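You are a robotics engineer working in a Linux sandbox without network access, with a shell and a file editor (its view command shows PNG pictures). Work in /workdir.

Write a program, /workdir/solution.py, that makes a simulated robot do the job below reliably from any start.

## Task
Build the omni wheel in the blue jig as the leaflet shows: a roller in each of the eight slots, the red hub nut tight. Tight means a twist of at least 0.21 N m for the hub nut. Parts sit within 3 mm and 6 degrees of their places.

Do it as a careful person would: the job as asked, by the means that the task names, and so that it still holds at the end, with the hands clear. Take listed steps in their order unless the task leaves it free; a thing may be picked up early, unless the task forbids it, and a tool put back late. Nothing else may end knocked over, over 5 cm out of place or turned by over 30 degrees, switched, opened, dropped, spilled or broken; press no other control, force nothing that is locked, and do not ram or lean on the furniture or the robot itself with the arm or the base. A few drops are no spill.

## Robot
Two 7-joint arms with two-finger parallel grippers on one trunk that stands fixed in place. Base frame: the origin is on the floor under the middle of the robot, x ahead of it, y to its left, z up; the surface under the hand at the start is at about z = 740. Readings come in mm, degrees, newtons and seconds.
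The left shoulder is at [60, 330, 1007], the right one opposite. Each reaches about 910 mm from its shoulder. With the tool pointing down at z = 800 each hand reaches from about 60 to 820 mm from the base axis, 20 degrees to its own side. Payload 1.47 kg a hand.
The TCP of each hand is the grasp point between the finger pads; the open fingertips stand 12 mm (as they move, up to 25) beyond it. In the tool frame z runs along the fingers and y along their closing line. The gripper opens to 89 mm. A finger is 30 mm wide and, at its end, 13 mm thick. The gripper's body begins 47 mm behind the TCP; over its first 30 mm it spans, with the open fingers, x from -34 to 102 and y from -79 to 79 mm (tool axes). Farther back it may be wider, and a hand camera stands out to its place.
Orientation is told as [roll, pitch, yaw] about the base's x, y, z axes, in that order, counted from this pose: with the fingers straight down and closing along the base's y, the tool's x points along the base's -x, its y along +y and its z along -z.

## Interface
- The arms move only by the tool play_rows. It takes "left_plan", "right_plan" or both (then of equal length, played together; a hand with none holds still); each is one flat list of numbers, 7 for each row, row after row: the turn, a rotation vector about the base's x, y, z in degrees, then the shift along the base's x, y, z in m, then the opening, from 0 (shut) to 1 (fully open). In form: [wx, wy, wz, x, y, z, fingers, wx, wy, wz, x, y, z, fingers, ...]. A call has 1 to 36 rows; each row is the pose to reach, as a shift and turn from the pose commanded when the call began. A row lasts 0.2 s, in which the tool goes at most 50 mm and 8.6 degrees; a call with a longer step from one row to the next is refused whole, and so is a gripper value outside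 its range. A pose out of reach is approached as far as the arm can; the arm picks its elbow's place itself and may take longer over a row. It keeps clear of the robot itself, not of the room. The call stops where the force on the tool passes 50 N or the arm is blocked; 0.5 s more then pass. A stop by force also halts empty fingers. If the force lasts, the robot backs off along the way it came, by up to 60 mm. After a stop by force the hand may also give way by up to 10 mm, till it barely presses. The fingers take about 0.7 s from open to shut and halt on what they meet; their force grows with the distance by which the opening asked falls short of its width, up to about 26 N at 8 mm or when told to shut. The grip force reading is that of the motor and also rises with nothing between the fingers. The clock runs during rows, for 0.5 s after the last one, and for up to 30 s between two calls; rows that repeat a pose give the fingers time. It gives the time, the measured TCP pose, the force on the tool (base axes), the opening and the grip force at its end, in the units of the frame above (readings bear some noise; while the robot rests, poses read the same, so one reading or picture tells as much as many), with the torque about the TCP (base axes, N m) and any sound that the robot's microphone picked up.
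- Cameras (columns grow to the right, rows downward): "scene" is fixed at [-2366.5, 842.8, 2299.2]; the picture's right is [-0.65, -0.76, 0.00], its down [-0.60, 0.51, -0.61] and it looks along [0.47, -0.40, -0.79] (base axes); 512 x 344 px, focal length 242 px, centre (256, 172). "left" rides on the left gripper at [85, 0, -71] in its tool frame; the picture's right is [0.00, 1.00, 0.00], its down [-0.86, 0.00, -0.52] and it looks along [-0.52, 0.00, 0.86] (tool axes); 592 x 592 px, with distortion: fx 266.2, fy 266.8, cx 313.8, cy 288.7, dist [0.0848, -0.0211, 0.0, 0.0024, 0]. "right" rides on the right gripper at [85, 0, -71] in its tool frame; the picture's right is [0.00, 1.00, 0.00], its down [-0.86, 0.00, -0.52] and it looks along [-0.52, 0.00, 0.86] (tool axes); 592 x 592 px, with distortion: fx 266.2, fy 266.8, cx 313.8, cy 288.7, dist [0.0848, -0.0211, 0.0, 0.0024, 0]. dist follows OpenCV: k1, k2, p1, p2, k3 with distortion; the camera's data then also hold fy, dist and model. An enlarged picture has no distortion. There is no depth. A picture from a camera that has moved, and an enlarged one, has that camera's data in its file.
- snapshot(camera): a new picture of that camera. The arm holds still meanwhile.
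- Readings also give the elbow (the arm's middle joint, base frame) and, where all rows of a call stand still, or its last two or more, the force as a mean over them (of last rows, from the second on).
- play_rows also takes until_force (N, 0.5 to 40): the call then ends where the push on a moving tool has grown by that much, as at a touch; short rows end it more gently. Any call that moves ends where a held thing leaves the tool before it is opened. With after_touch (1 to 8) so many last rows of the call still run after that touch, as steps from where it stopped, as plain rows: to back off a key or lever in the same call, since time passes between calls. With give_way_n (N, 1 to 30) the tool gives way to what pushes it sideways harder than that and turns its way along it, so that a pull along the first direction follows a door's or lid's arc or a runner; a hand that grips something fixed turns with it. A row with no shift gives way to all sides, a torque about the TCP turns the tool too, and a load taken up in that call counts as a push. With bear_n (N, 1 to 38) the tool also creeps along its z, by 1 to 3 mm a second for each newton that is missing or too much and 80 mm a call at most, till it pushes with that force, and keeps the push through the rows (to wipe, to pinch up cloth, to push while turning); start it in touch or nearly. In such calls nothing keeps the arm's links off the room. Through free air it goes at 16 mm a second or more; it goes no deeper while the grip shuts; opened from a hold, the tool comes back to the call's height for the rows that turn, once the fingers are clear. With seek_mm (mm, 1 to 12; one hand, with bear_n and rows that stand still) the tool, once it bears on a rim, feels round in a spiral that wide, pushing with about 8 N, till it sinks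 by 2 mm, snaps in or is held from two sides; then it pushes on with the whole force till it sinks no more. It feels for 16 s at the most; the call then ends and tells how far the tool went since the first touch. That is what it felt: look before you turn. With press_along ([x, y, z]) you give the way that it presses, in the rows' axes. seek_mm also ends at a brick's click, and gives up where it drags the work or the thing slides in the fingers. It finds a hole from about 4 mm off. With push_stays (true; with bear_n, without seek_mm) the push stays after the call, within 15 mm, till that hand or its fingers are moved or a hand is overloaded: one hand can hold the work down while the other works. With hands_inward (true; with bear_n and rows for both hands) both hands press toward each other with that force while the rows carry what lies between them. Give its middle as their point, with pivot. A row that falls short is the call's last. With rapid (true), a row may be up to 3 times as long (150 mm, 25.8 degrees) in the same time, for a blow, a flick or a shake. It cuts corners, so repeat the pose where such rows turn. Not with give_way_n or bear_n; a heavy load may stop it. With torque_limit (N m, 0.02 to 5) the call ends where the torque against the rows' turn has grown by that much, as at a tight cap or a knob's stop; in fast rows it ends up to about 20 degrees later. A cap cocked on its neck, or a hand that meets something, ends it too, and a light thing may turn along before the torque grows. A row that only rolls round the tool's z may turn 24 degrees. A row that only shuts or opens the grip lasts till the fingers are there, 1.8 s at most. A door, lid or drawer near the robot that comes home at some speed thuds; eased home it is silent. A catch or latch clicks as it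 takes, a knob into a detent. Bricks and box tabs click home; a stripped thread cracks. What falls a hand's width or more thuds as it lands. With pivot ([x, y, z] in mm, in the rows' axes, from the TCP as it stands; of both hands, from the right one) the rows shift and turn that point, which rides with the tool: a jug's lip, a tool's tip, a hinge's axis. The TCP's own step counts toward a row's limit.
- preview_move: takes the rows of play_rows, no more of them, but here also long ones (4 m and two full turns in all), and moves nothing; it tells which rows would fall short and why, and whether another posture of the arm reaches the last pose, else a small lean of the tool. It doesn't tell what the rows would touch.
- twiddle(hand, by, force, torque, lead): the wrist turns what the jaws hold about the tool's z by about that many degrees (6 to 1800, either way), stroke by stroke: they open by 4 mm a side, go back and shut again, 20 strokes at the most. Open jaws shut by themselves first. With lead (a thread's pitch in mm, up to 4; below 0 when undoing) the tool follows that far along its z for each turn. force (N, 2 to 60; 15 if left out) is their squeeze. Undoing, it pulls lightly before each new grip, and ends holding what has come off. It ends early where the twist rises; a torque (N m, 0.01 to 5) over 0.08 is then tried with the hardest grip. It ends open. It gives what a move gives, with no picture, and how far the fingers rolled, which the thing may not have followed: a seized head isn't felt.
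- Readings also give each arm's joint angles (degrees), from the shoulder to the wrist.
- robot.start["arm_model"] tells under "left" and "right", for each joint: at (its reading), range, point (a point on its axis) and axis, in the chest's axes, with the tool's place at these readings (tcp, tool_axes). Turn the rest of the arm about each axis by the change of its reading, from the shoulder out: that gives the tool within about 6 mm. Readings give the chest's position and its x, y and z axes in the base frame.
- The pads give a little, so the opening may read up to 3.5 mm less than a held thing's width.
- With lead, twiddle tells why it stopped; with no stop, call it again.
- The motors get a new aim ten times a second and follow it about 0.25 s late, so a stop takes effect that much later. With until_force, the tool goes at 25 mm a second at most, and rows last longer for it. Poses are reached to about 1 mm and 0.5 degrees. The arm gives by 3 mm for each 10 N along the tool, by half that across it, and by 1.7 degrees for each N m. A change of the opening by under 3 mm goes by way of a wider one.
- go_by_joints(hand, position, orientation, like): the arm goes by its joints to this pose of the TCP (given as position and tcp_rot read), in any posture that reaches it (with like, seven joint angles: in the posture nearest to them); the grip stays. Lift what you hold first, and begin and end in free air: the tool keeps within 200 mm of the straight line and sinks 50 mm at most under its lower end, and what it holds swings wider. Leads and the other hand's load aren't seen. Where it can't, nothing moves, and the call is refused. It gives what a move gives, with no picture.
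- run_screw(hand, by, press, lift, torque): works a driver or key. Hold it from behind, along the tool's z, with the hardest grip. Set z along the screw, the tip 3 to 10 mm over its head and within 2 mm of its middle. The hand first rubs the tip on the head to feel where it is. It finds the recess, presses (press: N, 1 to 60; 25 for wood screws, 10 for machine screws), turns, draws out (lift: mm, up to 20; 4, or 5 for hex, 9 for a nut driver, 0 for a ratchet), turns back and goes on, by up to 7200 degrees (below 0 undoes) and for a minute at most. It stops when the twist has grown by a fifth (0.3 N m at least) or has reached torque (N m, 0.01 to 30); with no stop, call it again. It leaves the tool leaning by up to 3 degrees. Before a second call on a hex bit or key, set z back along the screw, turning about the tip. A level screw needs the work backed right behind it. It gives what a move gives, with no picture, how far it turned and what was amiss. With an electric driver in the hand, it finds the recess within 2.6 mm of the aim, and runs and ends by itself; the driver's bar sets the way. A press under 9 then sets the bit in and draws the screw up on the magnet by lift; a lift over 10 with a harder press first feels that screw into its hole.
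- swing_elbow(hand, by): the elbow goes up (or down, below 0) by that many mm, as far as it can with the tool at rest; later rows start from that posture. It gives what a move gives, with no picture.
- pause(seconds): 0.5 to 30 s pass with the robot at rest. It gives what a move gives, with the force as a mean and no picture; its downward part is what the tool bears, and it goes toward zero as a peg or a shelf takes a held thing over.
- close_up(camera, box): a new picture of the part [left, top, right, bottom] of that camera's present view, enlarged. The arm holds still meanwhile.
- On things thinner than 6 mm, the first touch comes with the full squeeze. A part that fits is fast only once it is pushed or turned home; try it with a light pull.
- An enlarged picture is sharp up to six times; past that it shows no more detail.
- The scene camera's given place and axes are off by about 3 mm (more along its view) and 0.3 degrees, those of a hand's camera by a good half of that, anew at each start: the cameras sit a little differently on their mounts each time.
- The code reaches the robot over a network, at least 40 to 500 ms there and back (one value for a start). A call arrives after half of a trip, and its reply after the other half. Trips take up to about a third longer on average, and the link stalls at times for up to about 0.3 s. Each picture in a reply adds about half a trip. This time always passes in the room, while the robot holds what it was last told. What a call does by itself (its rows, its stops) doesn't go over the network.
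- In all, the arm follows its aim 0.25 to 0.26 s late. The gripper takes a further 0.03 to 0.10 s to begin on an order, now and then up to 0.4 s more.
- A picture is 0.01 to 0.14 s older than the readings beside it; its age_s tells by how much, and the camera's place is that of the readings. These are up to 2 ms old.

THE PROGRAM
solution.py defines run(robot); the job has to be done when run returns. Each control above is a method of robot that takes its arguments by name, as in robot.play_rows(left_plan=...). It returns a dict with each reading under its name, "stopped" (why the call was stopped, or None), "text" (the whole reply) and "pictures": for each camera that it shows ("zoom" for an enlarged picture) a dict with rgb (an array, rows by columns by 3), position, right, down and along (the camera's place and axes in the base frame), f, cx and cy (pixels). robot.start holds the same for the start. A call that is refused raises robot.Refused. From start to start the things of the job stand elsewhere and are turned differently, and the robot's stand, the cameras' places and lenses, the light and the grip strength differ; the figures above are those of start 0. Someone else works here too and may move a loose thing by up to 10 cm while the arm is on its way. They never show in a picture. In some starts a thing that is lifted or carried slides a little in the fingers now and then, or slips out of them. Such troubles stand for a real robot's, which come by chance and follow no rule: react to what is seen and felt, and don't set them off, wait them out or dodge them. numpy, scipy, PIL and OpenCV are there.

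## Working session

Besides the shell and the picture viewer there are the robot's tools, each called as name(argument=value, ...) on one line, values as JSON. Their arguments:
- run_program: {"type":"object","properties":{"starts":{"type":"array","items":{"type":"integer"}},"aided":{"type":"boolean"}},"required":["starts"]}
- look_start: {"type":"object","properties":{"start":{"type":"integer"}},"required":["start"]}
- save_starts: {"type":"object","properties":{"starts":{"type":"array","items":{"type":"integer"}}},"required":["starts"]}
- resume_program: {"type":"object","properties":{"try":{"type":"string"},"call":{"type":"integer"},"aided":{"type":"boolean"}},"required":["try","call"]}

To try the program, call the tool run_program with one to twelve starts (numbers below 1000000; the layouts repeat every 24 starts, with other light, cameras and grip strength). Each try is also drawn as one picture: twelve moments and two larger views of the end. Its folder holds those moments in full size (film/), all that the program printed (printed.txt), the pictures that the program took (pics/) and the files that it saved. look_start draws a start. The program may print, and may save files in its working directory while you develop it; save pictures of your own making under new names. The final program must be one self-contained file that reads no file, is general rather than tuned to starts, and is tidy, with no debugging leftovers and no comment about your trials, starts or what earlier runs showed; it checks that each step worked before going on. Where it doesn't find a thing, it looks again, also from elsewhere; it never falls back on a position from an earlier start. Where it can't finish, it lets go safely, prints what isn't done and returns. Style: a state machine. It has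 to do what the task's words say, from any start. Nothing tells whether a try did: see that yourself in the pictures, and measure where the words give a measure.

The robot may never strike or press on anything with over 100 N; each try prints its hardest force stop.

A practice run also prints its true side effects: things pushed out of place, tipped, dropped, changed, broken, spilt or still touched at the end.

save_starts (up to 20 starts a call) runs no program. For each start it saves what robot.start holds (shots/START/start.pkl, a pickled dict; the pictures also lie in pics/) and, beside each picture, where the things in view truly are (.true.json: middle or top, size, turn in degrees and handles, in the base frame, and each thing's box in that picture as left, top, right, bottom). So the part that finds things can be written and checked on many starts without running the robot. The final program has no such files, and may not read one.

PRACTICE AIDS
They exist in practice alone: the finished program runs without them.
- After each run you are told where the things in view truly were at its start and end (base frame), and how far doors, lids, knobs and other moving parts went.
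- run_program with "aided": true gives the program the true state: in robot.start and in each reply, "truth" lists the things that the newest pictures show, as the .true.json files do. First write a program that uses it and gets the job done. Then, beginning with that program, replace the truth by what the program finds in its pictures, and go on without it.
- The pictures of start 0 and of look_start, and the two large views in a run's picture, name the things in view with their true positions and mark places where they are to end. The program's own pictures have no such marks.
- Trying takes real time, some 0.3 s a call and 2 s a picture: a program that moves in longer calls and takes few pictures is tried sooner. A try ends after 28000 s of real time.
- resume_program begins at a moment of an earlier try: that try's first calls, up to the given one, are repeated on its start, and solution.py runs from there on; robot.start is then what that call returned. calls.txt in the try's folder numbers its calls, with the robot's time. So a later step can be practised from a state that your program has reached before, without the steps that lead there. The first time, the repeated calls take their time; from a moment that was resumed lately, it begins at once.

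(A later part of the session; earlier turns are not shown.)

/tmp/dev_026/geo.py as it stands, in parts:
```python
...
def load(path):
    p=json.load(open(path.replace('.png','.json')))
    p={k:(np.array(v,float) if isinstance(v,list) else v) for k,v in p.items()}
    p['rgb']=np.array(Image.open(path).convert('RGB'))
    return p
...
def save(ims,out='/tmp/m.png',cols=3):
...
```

run_program(starts=[72,73,74,75,76,77,78,79,80,81,82,83])

```text
start 72: the program ran to its end; ended at 537 s after 191 calls; force stops 0; side effects: none; picture: runs/032_start72/film.png
truly, at the start (base frame, mm): lower spoke plate middle [581.0, -4.0, 766.0], turned -58.0 degrees; upper spoke plate middle [581.0, 156.0, 748.0], turned 59.0 degrees; wheel roller middle [538.0, -123.0, 761.0], turned 7.0 degrees; wheel roller middle [544.0, -167.0, 761.0], turned 7.0 degrees; wheel roller middle [549.0, -211.0, 761.0], turned 7.0 degrees; wheel roller middle [555.0, -254.0, 761.0], turned 7.0 degrees; wheel roller middle [666.0, -126.0, 761.0], turned 13.0 degrees; wheel roller middle [676.0, -169.0, 761.0], turned 13.0 degrees; wheel roller middle [686.0, -212.0, 761.0], turned 13.0 degrees; wheel roller middle [696.0, -255.0, 761.0], turned 13.0 degrees; hub nut middle [717.0, 331.0, 746.0], turned -79.0 degrees; roller rack middle [546.0, -189.0, 751.0], turned -83.0 degrees; roller rack middle [681.0, -191.0, 751.0], turned -77.0 degrees
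truly, at the end (base frame, mm): lower spoke plate middle [680.0, 50.0, 789.0], turned -92.0 degrees; upper spoke plate middle [680.0, 50.0, 794.0], turned 43.0 degrees; wheel roller middle [679.0, 8.0, 783.0], turned -1.0 degrees; wheel roller middle [650.0, 21.0, 783.0], turned -46.0 degrees; wheel roller middle [681.0, 92.0, 783.0], turned -1.0 degrees; wheel roller middle [638.0, 51.0, 783.0], turned 88.0 degrees; wheel roller middle [651.0, 80.0, 783.0], turned 43.0 degrees; wheel roller middle [710.0, 79.0, 783.0], turned -47.0 degrees; wheel roller middle [722.0, 49.0, 783.0], turned 88.0 degrees; hub nut middle [680.0, 50.0, 808.0], turned -116.0 degrees
The wheel is built and its nut is tight.

start 73: the program ran to its end; ended at 624 s after 223 calls; force stops 0; side effects: none; picture: runs/032_start73/film.png
truly, at the start (base frame, mm): lower spoke plate middle [592.0, 6.0, 766.0], turned -51.0 degrees; upper spoke plate middle [632.0, 226.0, 748.0], turned 103.0 degrees; wheel roller middle [586.0, -275.0, 761.0], turned -17.0 degrees; wheel roller middle [573.0, -317.0, 761.0], turned -17.0 degrees; wheel roller middle [560.0, -359.0, 761.0], turned -17.0 degrees; wheel roller middle [547.0, -401.0, 761.0], turned -17.0 degrees; wheel roller middle [709.0, -280.0, 761.0], turned -11.0 degrees; wheel roller middle [700.0, -323.0, 761.0], turned -11.0 degrees; wheel roller middle [692.0, -366.0, 761.0], turned -11.0 degrees; wheel roller middle [683.0, -410.0, 761.0], turned -11.0 degrees; hub nut middle [740.0, 43.0, 746.0], turned 1.0 degrees; roller rack middle [566.0, -339.0, 751.0], turned -107.0 degrees; roller rack middle [696.0, -345.0, 751.0], turned -101.0 degrees
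truly, at the end (base frame, mm): lower spoke plate middle [680.0, -100.0, 789.0], turned -92.0 degrees; upper spoke plate middle [680.0, -100.0, 794.0], turned 88.0 degrees; wheel roller middle [682.0, -59.0, 783.0], turned -2.0 degrees; wheel roller middle [652.0, -70.0, 783.0], turned 44.0 degrees; wheel roller middle [679.0, -142.0, 783.0], turned -2.0 degrees; wheel roller middle [649.0, -129.0, 783.0], turned -47.0 degrees; wheel roller middle [709.0, -130.0, 783.0], turned 43.0 degrees; wheel roller middle [638.0, -99.0, 783.0], turned -92.0 degrees; hub nut middle [680.0, -100.0, 808.0], turned 123.0 degrees; ball dish middle [770.0, 820.0, 749.0], turned -90.0 degrees; roller rack middle [566.0, -339.0, 751.0], turned -107.0 degrees
TAKE_LOWER: the lower plate is not where it was
The wheel is built and its nut is tight.

start 74: the program ran to its end; ended at 588 s after 214 calls; force stops 0; side effects: none; picture: runs/032_start74/film.png
truly, at the start (base frame, mm): lower spoke plate middle [569.0, 221.0, 766.0], turned 165.0 degrees; upper spoke plate middle [551.0, 35.0, 748.0], turned -123.0 degrees; wheel roller middle [570.0, -146.0, 761.0], turned 9.0 degrees; wheel roller middle [577.0, -189.0, 761.0], turned 9.0 degrees; wheel roller middle [584.0, -232.0, 761.0], turned 9.0 degrees; wheel roller middle [592.0, -276.0, 761.0], turned 9.0 degrees; wheel roller middle [713.0, -113.0, 761.0], turned 14.0 degrees; wheel roller middle [723.0, -156.0, 761.0], turned 14.0 degrees; wheel roller middle [734.0, -198.0, 761.0], turned 14.0 degrees; wheel roller middle [745.0, -241.0, 761.0], turned 14.0 degrees; hub nut middle [742.0, 308.0, 746.0], turned 101.0 degrees
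truly, at the end (base frame, mm): lower spoke plate middle [680.0, 0.0, 789.0], turned 178.0 degrees; upper spoke plate middle [680.0, 0.0, 794.0], turned -136.0 degrees; wheel roller middle [651.0, 30.0, 783.0], turned 43.0 degrees; wheel roller middle [650.0, -29.0, 783.0], turned -47.0 degrees; wheel roller middle [681.0, 41.0, 783.0], turned -2.0 degrees; wheel roller middle [710.0, 29.0, 783.0], turned -47.0 degrees; wheel roller middle [679.0, -42.0, 783.0], turned -1.0 degrees; wheel roller middle [638.0, 1.0, 783.0], turned 88.0 degrees; wheel roller middle [709.0, -30.0, 783.0], turned 43.0 degrees; wheel roller middle [722.0, -2.0, 783.0], turned 88.0 degrees; hub nut middle [680.0, 0.0, 808.0], turned 58.0 degrees; ball dish middle [770.0, 920.0, 749.0], turned -90.0 degrees
The wheel is built and its nut is tight.

start 75: the program ran to its end; ended at 623 s after 215 calls; force stops 0; side effects: none; picture: runs/032_start75/film.png
truly, at the start (base frame, mm): lower spoke plate middle [638.0, -67.0, 766.0], turned 85.0 degrees; upper spoke plate middle [802.0, -72.0, 748.0], turned -116.0 degrees; wheel roller middle [606.0, -271.0, 761.0], turned -16.0 degrees; wheel roller middle [594.0, -314.0, 761.0], turned -16.0 degrees; wheel roller middle [582.0, -356.0, 761.0], turned -16.0 degrees; wheel roller middle [569.0, -398.0, 761.0], turned -16.0 degrees; wheel roller middle [747.0, -355.0, 761.0], turned 3.0 degrees; wheel roller middle [749.0, -399.0, 761.0], turned 3.0 degrees; wheel roller middle [751.0, -443.0, 761.0], turned 3.0 degrees; wheel roller middle [753.0, -487.0, 761.0], turned 3.0 degrees; roller rack middle [588.0, -335.0, 751.0], turned -106.0 degrees; orange ball middle [699.0, 121.0, 765.0], turned 136.0 degrees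; roller rack middle [750.0, -421.0, 751.0], turned -87.0 degrees
truly, at the end (base frame, mm): lower spoke plate middle [680.0, -150.0, 789.0], turned 88.0 degrees; upper spoke plate middle [680.0, -150.0, 794.0], turned -137.0 degrees; wheel roller middle [679.0, -192.0, 783.0], turned -2.0 degrees; wheel roller middle [682.0, -109.0, 783.0], turned -2.0 degrees; wheel roller middle [649.0, -179.0, 783.0], turned -47.0 degrees; wheel roller middle [651.0, -120.0, 783.0], turned 43.0 degrees; wheel roller middle [708.0, -181.0, 783.0], turned 43.0 degrees; wheel roller middle [638.0, -149.0, 783.0], turned -92.0 degrees; hub nut middle [680.0, -150.0, 808.0], turned -32.0 degrees; ball dish middle [770.0, 770.0, 749.0], turned -90.0 degrees; roller rack middle [589.0, -335.0, 751.0], turned -106.0 degrees; roller rack middle [749.0, -421.0, 751.0], turned -87.0 degrees
The wheel is built and its nut is tight.

start 76: the program ran to its end; ended at 698 s after 246 calls; force stops 0; side effects: none; picture: runs/032_start76/film.png
truly, at the start (base frame, mm): lower spoke plate middle [552.0, -59.0, 766.0], turned 93.0 degrees; upper spoke plate middle [617.0, 130.0, 748.0], turned 41.0 degrees; wheel roller middle [651.0, -170.0, 761.0], turned 0.0 degrees; wheel roller middle [651.0, -214.0, 761.0], turned 0.0 degrees; wheel roller middle [650.0, -258.0, 761.0], turned 0.0 degrees; wheel roller middle [650.0, -302.0, 761.0], turned 0.0 degrees; wheel roller middle [744.0, -98.0, 761.0], turned -4.0 degrees; wheel roller middle [741.0, -142.0, 761.0], turned -4.0 degrees; wheel roller middle [738.0, -186.0, 761.0], turned -4.0 degrees; wheel roller middle [735.0, -230.0, 761.0], turned -4.0 degrees; hub nut middle [706.0, 431.0, 746.0], turned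 -114.0 degrees; roller rack middle [650.0, -237.0, 751.0], turned -90.0 degrees
truly, at the end (base frame, mm): lower spoke plate middle [680.0, 0.0, 789.0], turned 88.0 degrees; upper spoke plate middle [680.0, 0.0, 794.0], turned 43.0 degrees; wheel roller middle [650.0, -29.0, 783.0], turned -47.0 degrees; wheel roller middle [638.0, 2.0, 783.0], turned -92.0 degrees; wheel roller middle [711.0, 28.0, 783.0], turned -46.0 degrees; wheel roller middle [681.0, 42.0, 783.0], turned -1.0 degrees; wheel roller middle [679.0, -42.0, 783.0], turned -2.0 degrees; wheel roller middle [651.0, 30.0, 783.0], turned 43.0 degrees; hub nut middle [680.0, 0.0, 808.0], turned -159.0 degrees; ball dish middle [770.0, 920.0, 749.0], turned -90.0 degrees
SET_UPPER: the left arm did not get through: stopped in row 11 (left hand): the held thing left the tool; the commanded pose is now the measured one
The wheel is built and its nut is tight.

start 77: the program ran to its end; ended at 729 s after 278 calls; force stops 0; side effects: none; picture: runs/032_start77/film.png
truly, at the start (base frame, mm): lower spoke plate middle [579.0, 19.0, 766.0], turned 142.0 degrees; upper spoke plate middle [618.0, 206.0, 748.0], turned 14.0 degrees; wheel roller middle [533.0, -133.0, 761.0], turned -2.0 degrees; wheel roller middle [532.0, -177.0, 761.0], turned -2.0 degrees; wheel roller middle [531.0, -221.0, 761.0], turned -2.0 degrees; wheel roller middle [529.0, -265.0, 761.0], turned -2.0 degrees; wheel roller middle [721.0, -238.0, 761.0], turned -29.0 degrees; wheel roller middle [700.0, -277.0, 761.0], turned -29.0 degrees; wheel roller middle [679.0, -316.0, 761.0], turned -29.0 degrees; wheel roller middle [658.0, -354.0, 761.0], turned -29.0 degrees; hub nut middle [613.0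, 327.0, 746.0], turned 61.0 degrees; roller rack middle [531.0, -200.0, 751.0], turned -92.0 degrees; roller rack middle [689.0, -297.0, 751.0], turned -119.0 degrees
truly, at the end (base frame, mm): lower spoke plate middle [680.0, -50.0, 789.0], turned 178.0 degrees; upper spoke plate middle [680.0, -51.0, 794.0], turned -2.0 degrees; wheel roller middle [681.0, -8.0, 783.0], turned -2.0 degrees; wheel roller middle [679.0, -92.0, 783.0], turned 178.0 degrees; wheel roller middle [709.0, -81.0, 783.0], turned 43.0 degrees; wheel roller middle [651.0, -20.0, 783.0], turned 43.0 degrees; wheel roller middle [650.0, -79.0, 783.0], turned -47.0 degrees; wheel roller middle [638.0, -50.0, 783.0], turned -92.0 degrees; hub nut middle [680.0, -50.0, 808.0], turned 25.0 degrees; ball dish middle [770.0, 870.0, 749.0], turned -90.0 degrees
SET_ROLLER: the right arm did not get through: stopped in row 10 (right hand): the held thing left the tool; the commanded pose is now the measured one
SET_ROLLER: the right arm did not get through: stopped in row 14 (right hand): the held thing left the tool; the commanded pose is now the measured one
The wheel is built and its nut is tight.

start 78: the program ran to its end; ended at 578 s after 214 calls; force stops 0; side effects: none; picture: runs/032_start78/film.png
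truly, at the start (base frame, mm): lower spoke plate middle [604.0, -55.0, 766.0], turned 177.0 degrees; upper spoke plate middle [651.0, 181.0, 748.0], turned -162.0 degrees; wheel roller middle [643.0, -242.0, 761.0], turned -4.0 degrees; wheel roller middle [639.0, -286.0, 761.0], turned -4.0 degrees; wheel roller middle [636.0, -330.0, 761.0], turned -4.0 degrees; wheel roller middle [633.0, -374.0, 761.0], turned -4.0 degrees; wheel roller middle [727.0, -148.0, 761.0], turned 24.0 degrees; wheel roller middle [763.0, -229.0, 761.0], turned 24.0 degrees; wheel roller middle [782.0, -269.0, 761.0], turned 24.0 degrees; hub nut middle [804.0, 24.0, 746.0], turned 49.0 degrees; roller rack middle [638.0, -309.0, 751.0], turned -94.0 degrees; roller rack middle [754.0, -209.0, 751.0], turned -66.0 degrees; orange ball middle [714.0, 339.0, 765.0], turned -160.0 degrees
truly, at the end (base frame, mm): lower spoke plate middle [680.0, -50.0, 789.0], turned 178.0 degrees; upper spoke plate middle [680.0, -50.0, 794.0], turned 178.0 degrees; wheel roller middle [678.0, -92.0, 783.0], turned -2.0 degrees; wheel roller middle [649.0, -78.0, 783.0], turned -46.0 degrees; wheel roller middle [638.0, -48.0, 783.0], turned 88.0 degrees; wheel roller middle [711.0, -21.0, 783.0], turned -48.0 degrees; wheel roller middle [652.0, -19.0, 783.0], turned 43.0 degrees; wheel roller middle [709.0, -80.0, 783.0], turned 43.0 degrees; wheel roller middle [682.0, -8.0, 783.0], turned -2.0 degrees; wheel roller middle [722.0, -51.0, 783.0], turned 88.0 degrees; hub nut middle [680.0, -50.0, 808.0], turned 17.0 degrees; ball dish middle [770.0, 870.0, 749.0], turned -90.0 degrees
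The wheel is built and its nut is tight.

start 79: the program ran to its end; ended at 754 s after 290 calls; force stops 0; side effects: none; picture: runs/032_start79/film.png
truly, at the start (base frame, mm): lower spoke plate middle [590.0, -54.0, 766.0], turned -44.0 degrees; upper spoke plate middle [593.0, 113.0, 748.0], turned -143.0 degrees; wheel roller middle [551.0, -260.0, 761.0], turned 4.0 degrees; wheel roller middle [554.0, -304.0, 761.0], turned 4.0 degrees; wheel roller middle [558.0, -348.0, 761.0], turned 4.0 degrees; wheel roller middle [561.0, -392.0, 761.0], turned 4.0 degrees; wheel roller middle [801.0, -192.0, 761.0], turned -24.0 degrees; wheel roller middle [783.0, -233.0, 761.0], turned -24.0 degrees; wheel roller middle [765.0, -273.0, 761.0], turned -24.0 degrees; wheel roller middle [748.0, -313.0, 761.0], turned -24.0 degrees; hub nut middle [722.0, 192.0, 746.0], turned -75.0 degrees; roller rack middle [556.0, -326.0, 751.0], turned -86.0 degrees
truly, at the end (base frame, mm): lower spoke plate middle [680.0, -100.0, 789.0], turned 0.0 degrees; upper spoke plate middle [615.0, 133.0, 748.0], turned -143.0 degrees; wheel roller middle [680.0, -59.0, 783.0], turned 0.0 degrees; wheel roller middle [679.0, -143.0, 783.0], turned -1.0 degrees; wheel roller middle [651.0, -71.0, 783.0], turned 45.0 degrees; wheel roller middle [709.0, -130.0, 783.0], turned 46.0 degrees; wheel roller middle [722.0, -101.0, 783.0], turned -90.0 degrees; wheel roller middle [638.0, -100.0, 783.0], turned -91.0 degrees; wheel roller middle [710.0, -72.0, 783.0], turned -45.0 degrees; wheel roller middle [650.0, -130.0, 783.0], turned -46.0 degrees; hub nut middle [722.0, 192.0, 746.0], turned -75.0 degrees; ball dish middle [770.0, 820.0, 749.0],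 turned -90.0 degrees; roller rack middle [556.0, -326.0, 751.0], turned -86.0 degrees
SET_ROLLER: the right arm did not get through: stopped in row 14 (right hand): the held thing left the tool; the commanded pose is now the measured one
The roller lies where the fingers cannot take it.
TAKE_UPPER: the fingers did not close on the upper plate
SURVEY: the left arm did not get through: it fell short
SURVEY: the left arm did not get through: it fell short
SURVEY: the left arm did not get through: it fell short
SURVEY: the left arm did not get through: it fell short
SURVEY: the left arm did not get through: it fell short
SURVEY: the left arm did not get through: it fell short
SURVEY: the left arm did not get through: it fell short
SURVEY: the left arm did not get through: it fell short
SURVEY: the left arm did not get through: it fell short
SURVEY: the left arm did not get through: it fell short
SURVEY: the left arm did not get through: it fell short
SURVEY: the left arm did not get through: it fell short
Not done: the upper plate, the hub nut, tightening the nut

start 80: the program ran to its end; ended at 603 s after 206 calls; force stops 0; side effects: none; picture: runs/032_start80/film.png
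truly, at the start (base frame, mm): lower spoke plate middle [594.0, 0.0, 766.0], turned -48.0 degrees; upper spoke plate middle [580.0, 192.0, 748.0], turned 3.0 degrees; wheel roller middle [645.0, -211.0, 761.0], turned -23.0 degrees; wheel roller middle [627.0, -251.0, 761.0], turned -23.0 degrees; wheel roller middle [610.0, -292.0, 761.0], turned -23.0 degrees; wheel roller middle [593.0, -332.0, 761.0], turned -23.0 degrees; wheel roller middle [754.0, -200.0, 761.0], turned 7.0 degrees; wheel roller middle [759.0, -244.0, 761.0], turned 7.0 degrees; wheel roller middle [764.0, -288.0, 761.0], turned 7.0 degrees; wheel roller middle [769.0, -332.0, 761.0], turned 7.0 degrees; hub nut middle [835.0, 277.0, 746.0], turned 65.0 degrees; roller rack middle [619.0, -272.0, 751.0], turned -113.0 degrees; orange ball middle [832.0, 167.0, 765.0], turned 171.0 degrees; ball dish middle [832.0, 167.0, 749.0], turned -94.0 degrees
truly, at the end (base frame, mm): lower spoke plate middle [680.0, -50.0, 789.0], turned -91.0 degrees; upper spoke plate middle [680.0, -50.0, 794.0], turned -2.0 degrees; wheel roller middle [650.0, -79.0, 783.0], turned -47.0 degrees; wheel roller middle [651.0, -21.0, 783.0], turned 44.0 degrees; wheel roller middle [681.0, -9.0, 783.0], turned -1.0 degrees; wheel roller middle [679.0, -92.0, 783.0], turned -1.0 degrees; wheel roller middle [709.0, -80.0, 783.0], turned 44.0 degrees; wheel roller middle [638.0, -50.0, 783.0], turned 88.0 degrees; hub nut middle [680.0, -50.0, 808.0], turned 21.0 degrees
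The wheel is built and its nut is tight.

start 81: the program ran to its end; ended at 733 s after 267 calls; force stops 0; side effects: none; picture: runs/032_start81/film.png
truly, at the start (base frame, mm): lower spoke plate middle [764.0, 253.0, 766.0], turned 4.0 degrees; upper spoke plate middle [560.0, 98.0, 748.0], turned -49.0 degrees; wheel roller middle [583.0, -134.0, 761.0], turned 16.0 degrees; wheel roller middle [595.0, -176.0, 761.0], turned 16.0 degrees; wheel roller middle [607.0, -219.0, 761.0], turned 16.0 degrees; wheel roller middle [619.0, -261.0, 761.0], turned 16.0 degrees; wheel roller middle [797.0, -86.0, 761.0], turned -30.0 degrees; wheel roller middle [775.0, -124.0, 761.0], turned -30.0 degrees; wheel roller middle [753.0, -162.0, 761.0], turned -30.0 degrees; wheel roller middle [731.0, -201.0, 761.0], turned -30.0 degrees; hub nut middle [706.0, 151.0, 746.0], turned -154.0 degrees; roller rack middle [601.0, -198.0, 751.0], turned -74.0 degrees; orange ball middle [693.0, 402.0, 765.0], turned 179.0 degrees; ball dish middle [693.0, 402.0, 749.0], turned -86.0 degrees; roller rack middle [764.0, -144.0, 751.0], turned -120.0 degrees
truly, at the end (base frame, mm): lower spoke plate middle [680.0, 50.0, 789.0], turned -1.0 degrees; upper spoke plate middle [680.0, 50.0, 794.0], turned -46.0 degrees; wheel roller middle [680.0, 8.0, 783.0], turned -2.0 degrees; wheel roller middle [638.0, 51.0, 783.0], turned 89.0 degrees; wheel roller middle [651.0, 80.0, 783.0], turned 44.0 degrees; wheel roller middle [722.0, 50.0, 783.0], turned 90.0 degrees; wheel roller middle [709.0, 20.0, 783.0], turned -136.0 degrees; wheel roller middle [710.0, 79.0, 783.0], turned -45.0 degrees; wheel roller middle [680.0, 92.0, 783.0], turned -1.0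 degrees; wheel roller middle [650.0, 21.0, 783.0], turned -46.0 degrees; hub nut middle [680.0, 50.0, 808.0], turned -148.0 degrees; ball dish middle [693.0, 402.0, 749.0], turned -86.0 degrees
SET_ROLLER: the roller is not seen seated in its slot
SET_UPPER: the upper plate does not go down on the rollers
The wheel is built and its nut is tight.

start 82: the program ran to its end; ended at 615 s after 215 calls; force stops 0; side effects: none; picture: runs/032_start82/film.png
truly, at the start (base frame, mm): lower spoke plate middle [562.0, -58.0, 766.0], turned 156.0 degrees; upper spoke plate middle [716.0, -6.0, 748.0], turned 72.0 degrees; wheel roller middle [638.0, -289.0, 761.0], turned -26.0 degrees; wheel roller middle [620.0, -329.0, 761.0], turned -26.0 degrees; wheel roller middle [601.0, -369.0, 761.0], turned -26.0 degrees; wheel roller middle [582.0, -408.0, 761.0], turned -26.0 degrees; wheel roller middle [797.0, -339.0, 761.0], turned -28.0 degrees; wheel roller middle [776.0, -378.0, 761.0], turned -28.0 degrees; wheel roller middle [755.0, -416.0, 761.0], turned -28.0 degrees; wheel roller middle [734.0, -455.0, 761.0], turned -28.0 degrees; hub nut middle [738.0, 123.0, 746.0], turned -120.0 degrees; roller rack middle [610.0, -349.0, 751.0], turned -116.0 degrees; roller rack middle [765.0, -397.0, 751.0], turned -118.0 degrees
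truly, at the end (base frame, mm): lower spoke plate middle [680.0, -150.0, 789.0], turned 178.0 degrees; upper spoke plate middle [680.0, -150.0, 794.0], turned 43.0 degrees; wheel roller middle [710.0, -122.0, 783.0], turned -47.0 degrees; wheel roller middle [649.0, -179.0, 783.0], turned -47.0 degrees; wheel roller middle [679.0, -192.0, 783.0], turned -2.0 degrees; wheel roller middle [682.0, -109.0, 783.0], turned -2.0 degrees; wheel roller middle [709.0, -181.0, 783.0], turned 43.0 degrees; wheel roller middle [651.0, -120.0, 783.0], turned 43.0 degrees; wheel roller middle [638.0, -149.0, 783.0], turned -92.0 degrees; wheel roller middle [722.0, -151.0, 783.0], turned -92.0 degrees; hub nut middle [680.0, -150.0, 808.0], turned -152.0 degrees; ball dish middle [770.0, 770.0, 749.0], turned -90.0 degrees; roller rack middle [610.0, -349.0, 751.0], turned -116.0 degrees
The wheel is built and its nut is tight.

start 83: the program ran to its end; ended at 505 s after 198 calls; force stops 0; side effects: none; picture: runs/032_start83/film.png
truly, at the start (base frame, mm): lower spoke plate middle [591.0, 125.0, 766.0], turned -125.0 degrees; upper spoke plate middle [777.0, 9.0, 748.0], turned -18.0 degrees; wheel roller middle [553.0, -208.0, 761.0], turned 1.0 degrees; wheel roller middle [554.0, -252.0, 761.0], turned 1.0 degrees; wheel roller middle [554.0, -296.0, 761.0], turned 1.0 degrees; wheel roller middle [555.0, -340.0, 761.0], turned 1.0 degrees; wheel roller middle [704.0, -251.0, 761.0], turned -18.0 degrees; wheel roller middle [691.0, -293.0, 761.0], turned -18.0 degrees; wheel roller middle [677.0, -335.0, 761.0], turned -18.0 degrees; wheel roller middle [664.0, -377.0, 761.0], turned -18.0 degrees; hub nut middle [570.0, -127.0, 746.0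], turned -173.0 degrees; roller rack middle [554.0, -274.0, 751.0], turned -89.0 degrees; roller rack middle [684.0, -314.0, 751.0], turned -108.0 degrees
truly, at the end (base frame, mm): lower spoke plate middle [680.0, -150.0, 789.0], turned 179.0 degrees; upper spoke plate middle [680.0, -150.0, 794.0], turned -2.0 degrees; wheel roller middle [681.0, -108.0, 783.0], turned -1.0 degrees; wheel roller middle [678.0, -192.0, 783.0], turned -1.0 degrees; wheel roller middle [709.0, -181.0, 783.0], turned 43.0 degrees; wheel roller middle [651.0, -120.0, 783.0], turned 43.0 degrees; wheel roller middle [649.0, -179.0, 783.0], turned -47.0 degrees; wheel roller middle [638.0, -149.0, 783.0], turned -91.0 degrees; hub nut middle [680.0, -150.0, 808.0], turned 157.0 degrees; ball dish middle [770.0, 770.0, 749.0], turned -90.0 degrees
The wheel is built and its nut is tight.
```

```bash
cd /workdir; ls runs/032_start79; cat runs/032_start79/printed.txt | head -20; tail -75 runs/032_start79/calls.txt | cut -c1-220
```

```text
calls.txt
film
film.png
pics
printed.txt
solution.py
SET_ROLLER: the right arm did not get through: stopped in row 14 (right hand): the held thing left the tool; the commanded pose is now the measured one
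The roller lies where the fingers cannot take it.
TAKE_UPPER: the fingers did not close on the upper plate
SURVEY: the left arm did not get through: it fell short
SURVEY: the left arm did not get through: it fell short
SURVEY: the left arm did not get through: it fell short
SURVEY: the left arm did not get through: it fell short
SURVEY: the left arm did not get through: it fell short
SURVEY: the left arm did not get through: it fell short
SURVEY: the left arm did not get through: it fell short
SURVEY: the left arm did not get through: it fell short
SURVEY: the left arm did not get through: it fell short
SURVEY: the left arm did not get through: it fell short
SURVEY: the left arm did not get through: it fell short
SURVEY: the left arm did not get through: it fell short
Not done: the upper plate, the hub nut, tightening the nut
204 565.3 s play_rows
205 567.9 s play_rows
206 569.7 s play_rows
207 571.7 s play_rows
208 572.5 s close_up
209 577.5 s play_rows
210 582.1 s play_rows
211 585.6 s play_rows
212 587.5 s play_rows
213 589.6 s play_rows
214 593.4 s play_rows
215 593.9 s snapshot
216 595.2 s close_up
217 610.4 s play_rows
218 610.9 s close_up
219 613.8 s play_rows
220 615.9 s play_rows
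221 617.3 s play_rows
222 619.3 s play_rows
223 621.5 s play_rows
224 625.9 s play_rows
225 626.5 s close_up
226 629.2 s play_rows
227 632.7 s play_rows
228 634.5 s play_rows
229 636.7 s play_rows
230 637.2 s close_up
231 641.1 s play_rows
232 641.6 s close_up
233 647.8 s play_rows
234 648.5 s close_up
235 651.4 s play_rows
236 653.9 s play_rows
237 655.9 s play_rows
238 657.9 s play_rows
239 660.1 s pause
240 662.8 s play_rows
241 667.7 s play_rows
242 669.9 s pause
243 672.0 s play_rows
244 674.2 s play_rows
245 676.5 s pause
246 678.4 s play_rows
247 680.4 s play_rows
248 682.7 s pause
249 684.7 s play_rows
250 686.8 s play_rows
251 689.1 s pause
252 691.0 s play_rows
253 693.2 s play_rows
254 695.5 s pause
255 697.5 s play_rows
256 699.7 s play_rows
257 701.9 s pause
258 703.9 s play_rows
259 705.9 s play_rows
260 708.2 s pause
261 710.2 s play_rows
262 712.2 s play_rows
263 714.7 s pause
264 716.7 s play_rows
265 718.8 s play_rows
266 721.0 s pause
267 723.1 s play_rows
268 725.3 s play_rows
269 727.6 s pause
270 729.6 s play_rows
271 731.7 s play_rows
272 733.9 s pause
273 736.0 s play_rows
274 738.0 s play_rows
275 740.2 s pause
276 742.3 s play_rows
277 747.2 s play_rows
278 753.8 s play_rows
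```

View /workdir/runs/032_start79/film.png

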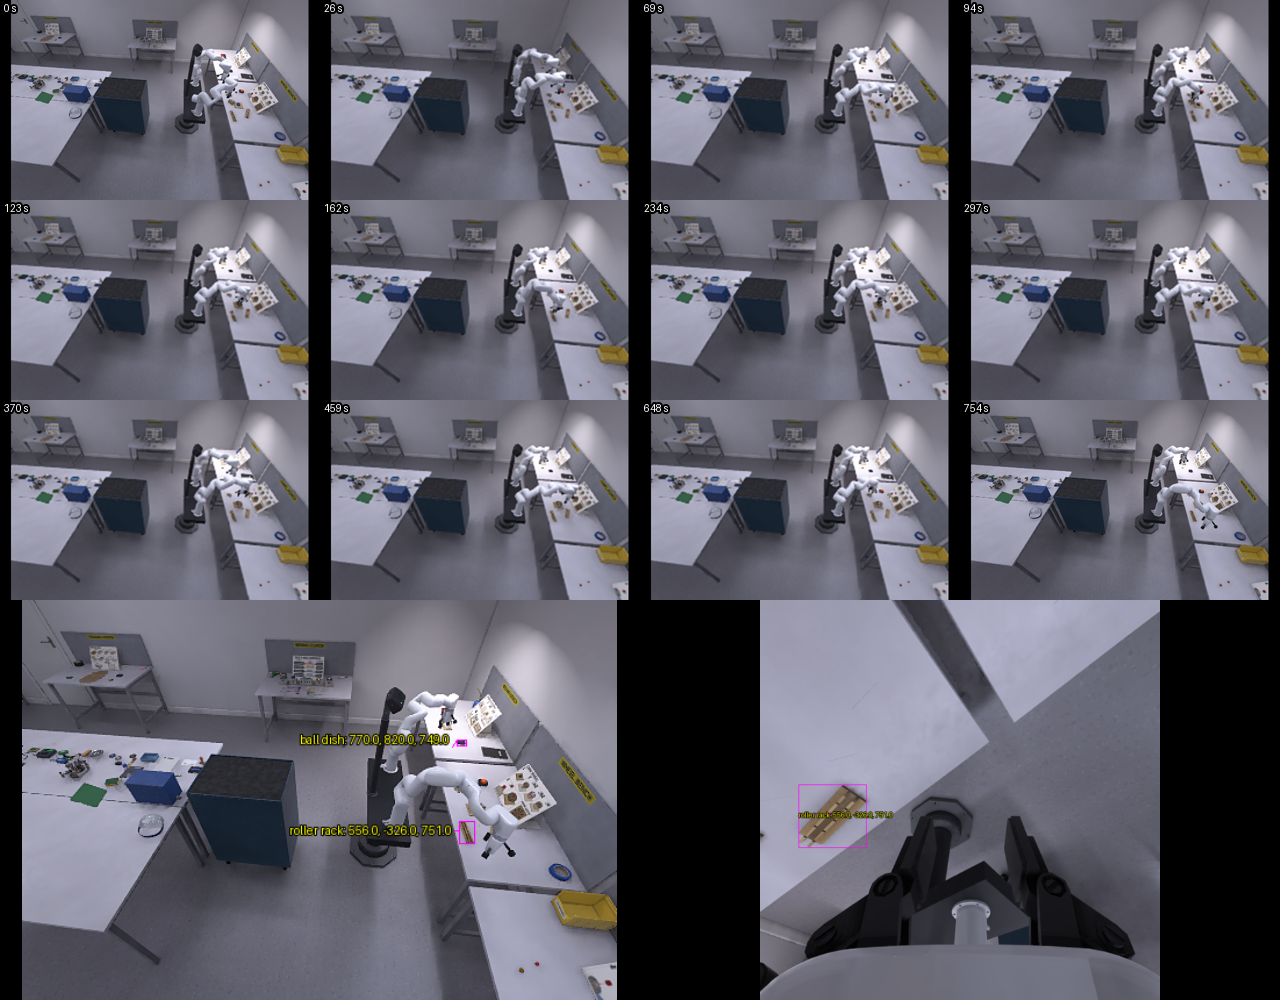

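```bash
cd /workdir; ls runs/032_start79/pics | tail -12; cat dev/mont.py; for f in $(ls runs/032_start79/pics/*.json | sort -t/ -k4 -n | tail -4); do echo $f; python -c "
import json,sys; d=json.load(open('$f')); print({k:d[k] for k in d if k in ('position','camera','along','f')})"; done; python dev/mont.py $(ls runs/032_start79/pics/*.png | tail -3) $(ls runs/032_start79/film/*648* runs/032_start79/film/* | head -1) -c 2 -s 560; ls runs/032_start79/film
```

```text
260_zoom.json
260_zoom.png
263_zoom.json
263_zoom.png
270_zoom.json
270_zoom.png
275_zoom.json
275_zoom.png
277_zoom.json
277_zoom.png
280_zoom.json
280_zoom.png
import sys
from PIL import Image
import numpy as np
def mont(files,out,cols=3,rot=False,size=None):
    ims=[Image.open(f).convert('RGB') for f in files]
    if rot: ims=[i.rotate(180) for i in ims]
    if size: ims=[i.resize((size,int(size*i.height/i.width)),Image.LANCZOS) for i in ims]
    w=max(i.width for i in ims);h=max(i.height for i in ims)
    rows=(len(ims)+cols-1)//cols
    M=Image.new('RGB',(w*min(cols,len(ims)),h*rows))
    for k,i in enumerate(ims): M.paste(i,(k%cols*w,k//cols*h))
    M.save(out)
if __name__=='__main__':
    import argparse
    a=argparse.ArgumentParser();a.add_argument('f',nargs='+');a.add_argument('-c',type=int,default=3);a.add_argument('-r',action='store_true');a.add_argument('-s',type=int);a.add_argument('-o',default='/tmp/m.png')
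    a=a.parse_args();mont(a.f,a.o,a.c,a.r,a.s)
runs/032_start79/pics/270_zoom.json
{'position': [807.0, -101.3, 911.0], 'along': [-0.519, 0.0056, -0.8548], 'f': 817.0}
runs/032_start79/pics/275_zoom.json
{'position': [806.3, -100.3, 926.1], 'along': [-0.5177, -0.002, -0.8555], 'f': 979.9}
runs/032_start79/pics/277_zoom.json
{'position': [694.8, -103.4, 953.9], 'along': [-0.5124, 0.089, -0.8542], 'f': 689.4}
runs/032_start79/pics/280_zoom.json
{'position': [659.3, 167.6, 887.9], 'along': [-0.3914, -0.3325, -0.858], 'f': 789.0}
00_0s.png
01_26s.png
02_69s.png
03_94s.png
04_123s.png
05_162s.png
06_234s.png
07_297s.png
08_370s.png
09_459s.png
10_648s.png
11_754s.png
```

View /tmp/m.png

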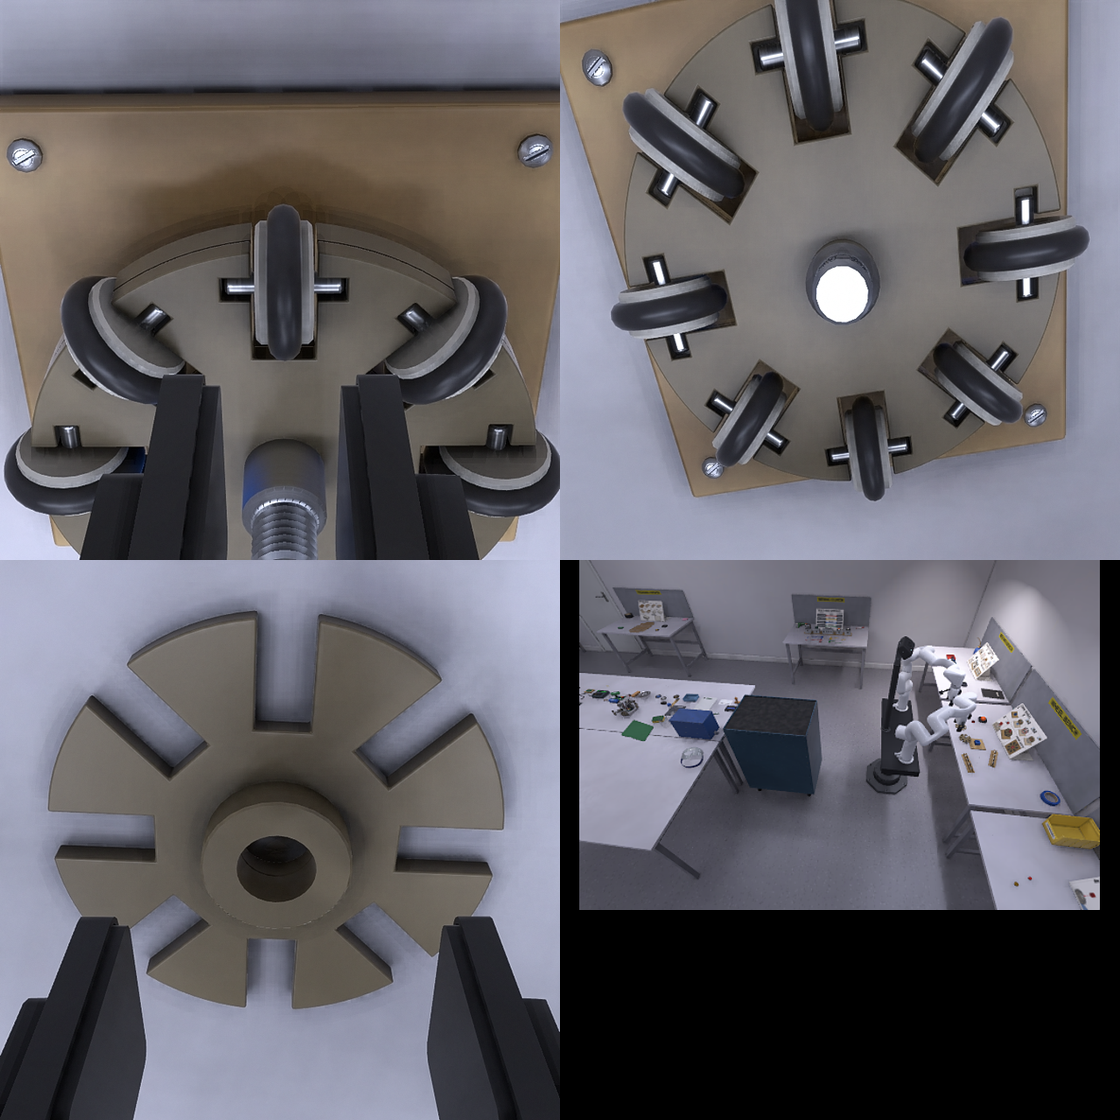

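```bash
cd /workdir; python - <<'EOF'
from PIL import Image
im=Image.open('runs/032_start79/film/10_648s.png'); print(im.size)
w,h=im.size
im.crop((int(w*.52),int(h*.15),int(w*.92),int(h*.7))).resize((900,800),Image.LANCZOS).save('/tmp/m.png')
EOF
cat runs/032_start79/pics/280_zoom.json
```

```text
(640, 400)
{"position": [659.3, 167.6, 887.9], "right": [0.6386, -0.7695, 0.0069], "down": [-0.6626, -0.5452, 0.5136], "along": [-0.3914, -0.3325, -0.858], "f": 789.0, "cx": 310.4, "cy": 286.5, "age_s": 0.095}
```

View /tmp/m.png

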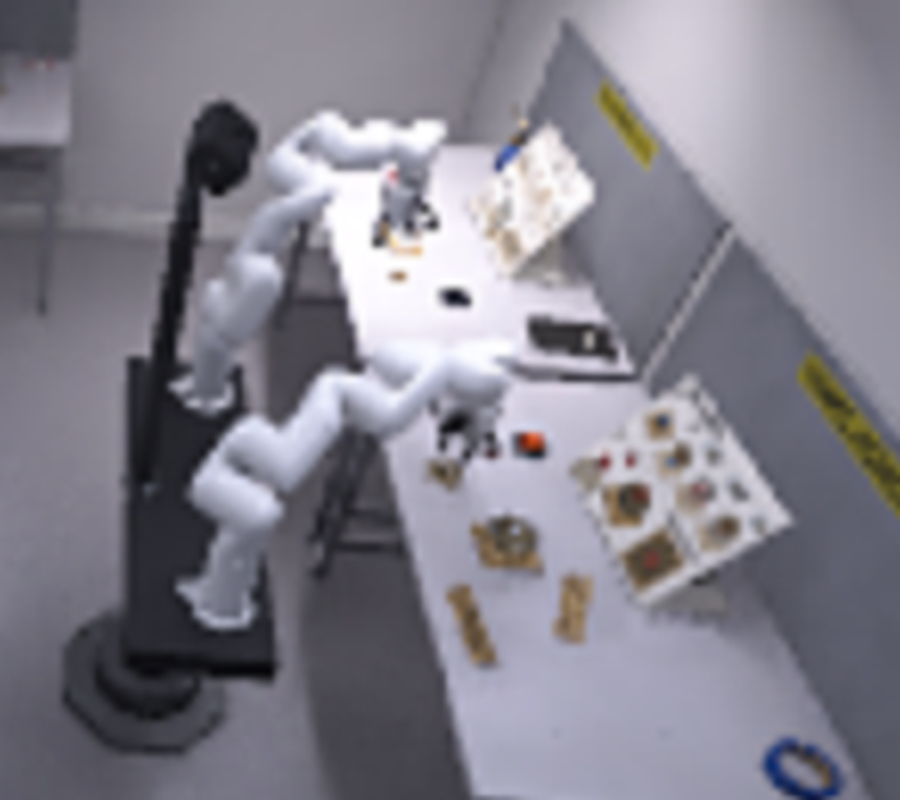

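```bash
cd /workdir; awk '{printf "%s:%s:%s ", $1,$2,substr($4,1,6)} END{print ""}' runs/032_start81/calls.txt | fold -w 220; ls runs/032_start81/pics/*.png | xargs -n1 basename | tr '\n' ' '
```

```text
1:2.3:go_by_ 2:4.4:go_by_ 3:4.6:snapsh 4:4.8:snapsh 5:7.7:close_ 6:9.8:close_ 7:11.9:close_ 8:13.3:close_ 9:14.9:close_ 10:16.6:close_ 11:19.9:close_ 12:26.8:play_r 13:30.1:play_r 14:30.2:close_ 15:34.8:play_r 16:35.0:cl
ose_ 17:40.2:play_r 18:40.4:close_ 19:44.8:play_r 20:44.9:close_ 21:51.6:play_r 22:57.0:play_r 23:57.1:close_ 24:61.6:play_r 25:61.7:close_ 26:66.6:play_r 27:66.8:close_ 28:70.8:play_r 29:71.0:close_ 30:76.8:play_r 31:77
.0:close_ 32:79.2:play_r 33:81.7:play_r 34:82.8:play_r 35:84.2:play_r 36:85.8:play_r 37:89.5:play_r 38:89.7:close_ 39:91.7:play_r 40:94.8:play_r 41:96.2:play_r 42:98.3:play_r 43:98.4:close_ 44:104.4:play_r 45:109.3:play_
r 46:109.5:close_ 47:111.8:play_r 48:113.5:play_r 49:114.9:play_r 50:116.8:play_r 51:120.0:play_r 52:120.1:close_ 53:122.3:play_r 54:125.2:play_r 55:126.7:play_r 56:128.5:play_r 57:128.7:close_ 58:132.5:play_r 59:132.6:c
lose_ 60:134.7:play_r 61:136.4:play_r 62:138.0:play_r 63:139.9:play_r 64:143.7:play_r 65:143.8:close_ 66:146.0:play_r 67:148.8:play_r 68:150.6:play_r 69:152.4:play_r 70:152.5:close_ 71:156.6:play_r 72:156.7:close_ 73:158
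.9:play_r 74:160.5:play_r 75:161.6:play_r 76:163.1:play_r 77:164.9:play_r 78:168.6:play_r 79:168.7:close_ 80:170.9:play_r 81:173.7:play_r 82:175.2:play_r 83:177.0:play_r 84:177.2:close_ 85:181.5:play_r 86:181.7:close_ 87
:183.8:play_r 88:185.4:play_r 89:186.9:play_r 90:188.8:play_r 91:193.0:play_r 92:193.2:close_ 93:195.6:play_r 94:198.3:play_r 95:199.8:play_r 96:201.7:play_r 97:201.8:close_ 98:206.9:play_r 99:207.0:close_ 100:209.1:play
_r 101:210.9:play_r 102:212.6:play_r 103:214.5:play_r 104:217.9:play_r 105:218.1:close_ 106:220.4:play_r 107:223.0:play_r 108:224.7:play_r 109:226.5:play_r 110:226.6:close_ 111:230.6:play_r 112:230.8:close_ 113:232.9:pla
y_r 114:234.5:play_r 115:236.0:play_r 116:237.9:play_r 117:241.9:play_r 118:242.1:close_ 119:244.1:play_r 120:246.9:play_r 121:248.3:play_r 122:250.2:play_r 123:250.3:close_ 124:255.1:play_r 125:255.2:close_ 126:257.5:pl
ay_r 127:259.2:play_r 128:260.6:play_r 129:262.5:play_r 130:266.9:play_r 131:267.1:close_ 132:269.3:play_r 133:272.2:play_r 134:273.7:play_r 135:275.5:play_r 136:275.7:close_ 137:282.6:play_r 138:282.7:close_ 139:284.8:p
lay_r 140:286.5:play_r 141:287.9:play_r 142:289.8:play_r 143:294.9:play_r 144:295.0:close_ 145:297.6:play_r 146:300.5:play_r 147:301.9:play_r 148:303.8:play_r 149:304.0:close_ 150:306.7:pause 151:308.4:play_r 152:312.4:g
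o_by_ 153:317.0:play_r 154:321.5:play_r 155:321.7:snapsh 156:321.9:snapsh 157:326.6:close_ 158:328.4:close_ 159:330.1:close_ 160:333.3:close_ 161:340.5:play_r 162:343.7:play_r 163:343.8:close_ 164:350.8:play_r 165:350.9:
close_ 166:353.7:play_r 167:355.5:play_r 168:357.2:play_r 169:358.8:play_r 170:362.1:play_r 171:362.3:close_ 172:364.2:play_r 173:367.8:play_r 174:369.3:play_r 175:370.9:play_r 176:371.2:close_ 177:373.1:play_r 178:377.5
:play_r 179:379.2:play_r 180:380.9:play_r 181:381.0:close_ 182:382.9:play_r 183:387.2:play_r 184:397.5:play_r 185:399.0:play_r 186:400.7:play_r 187:400.8:close_ 188:402.7:play_r 189:404.4:play_r 190:408.9:play_r 191:415.
9:play_r 192:417.4:play_r 193:419.2:pause 194:421.1:play_r 195:423.7:play_r 196:426.8:play_r 197:428.3:play_r 198:430.1:play_r 199:435.9:play_r 200:437.8:go_by_ 201:437.9:snapsh 202:438.1:snapsh 203:440.7:close_ 204:442.
3:close_ 205:448.2:play_r 206:451.3:play_r 207:451.5:close_ 208:456.6:play_r 209:456.7:snapsh 210:461.9:play_r 211:462.1:snapsh 212:464.1:close_ 213:477.8:play_r 214:478.0:close_ 215:480.2:play_r 216:481.9:play_r 217:483
.3:play_r 218:485.3:play_r 219:487.2:play_r 220:487.4:close_ 221:489.5:play_r 222:492.4:play_r 223:493.8:play_r 224:495.7:play_r 225:495.8:close_ 226:498.6:play_r 227:498.8:close_ 228:503.4:play_r 229:503.6:close_ 230:50
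6.2:play_r 231:507.9:play_r 232:509.5:play_r 233:511.2:play_r 234:514.4:play_r 235:514.6:close_ 236:516.4:play_r 237:521.1:play_r 238:523.0:play_r 239:525.0:play_r 240:525.1:close_ 241:528.6:play_r 242:528.8:close_ 243:5
31.4:play_r 244:533.8:play_r 245:535.7:play_r 246:537.3:play_r 247:540.5:play_r 248:540.6:close_ 249:542.5:play_r 250:544.5:play_r 251:572.7:twiddl 252:573.0:close_ 253:575.2:play_r 254:626.2:twiddl 255:626.3:close_ 256:
628.3:play_r 257:679.0:twiddl 258:679.1:close_ 259:681.0:play_r 260:719.0:twiddl 261:719.5:close_ 262:721.4:play_r 263:722.8:play_r 264:723.9:play_r 265:725.4:play_r 266:727.2:play_r 267:732.7:play_r 
000_left.png 000_right.png 000_scene.png 003_left.png 004_right.png 005_zoom.png 007_zoom.png 008_zoom.png 009_zoom.png 011_zoom.png 012_zoom.png 013_zoom.png 018_zoom.png 021_zoom.png 024_zoom.png 026_zoom.png 031_zoom.png 033_zoom.png 036_zoom.png 038_zoom.png 041_zoom.png 050_zoom.png 056_zoom.png 060_zoom.png 068_zoom.png 074_zoom.png 076_zoom.png 084_zoom.png 090_zoom.png 092_zoom.png 100_zoom.png 106_zoom.png 109_zoom.png 116_zoom.png 121_zoom.png 124_zoom.png 131_zoom.png 136_zoom.png 139_zoom.png 145_zoom.png 151_zoom.png 153_zoom.png 160_zoom.png 166_zoom.png 168_zoom.png 175_zoom.png 181_zoom.png 188_left.png 189_right.png 190_zoom.png 191_zoom.png 192_zoom.png 193_zoom.png 197_zoom.png 199_zoom.png 206_zoom.png 211_zoom.png 217_zoom.png 224_zoom.png 239_left.png 240_right.png 241_zoom.png 242_zoom.png 246_zoom.png 248_left.png 250_left.png 251_zoom.png 254_zoom.png 260_zoom.png 265_zoom.png 267_zoom.png 270_zoom.png 276_zoom.png 281_zoom.png 283_zoom.png 290_zoom.png 295_zoom.png 299_zoom.png 303_zoom.png 307_zoom.png 
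```

```bash
cd /workdir/runs/032_start81/pics; python /workdir/dev/mont.py 168_zoom.png 175_zoom.png 181_zoom.png 197_zoom.png 199_zoom.png 206_zoom.png 211_zoom.png 217_zoom.png 224_zoom.png 246_zoom.png 251_zoom.png 254_zoom.png -c 4 -s 400
```

```text
(no output)
```

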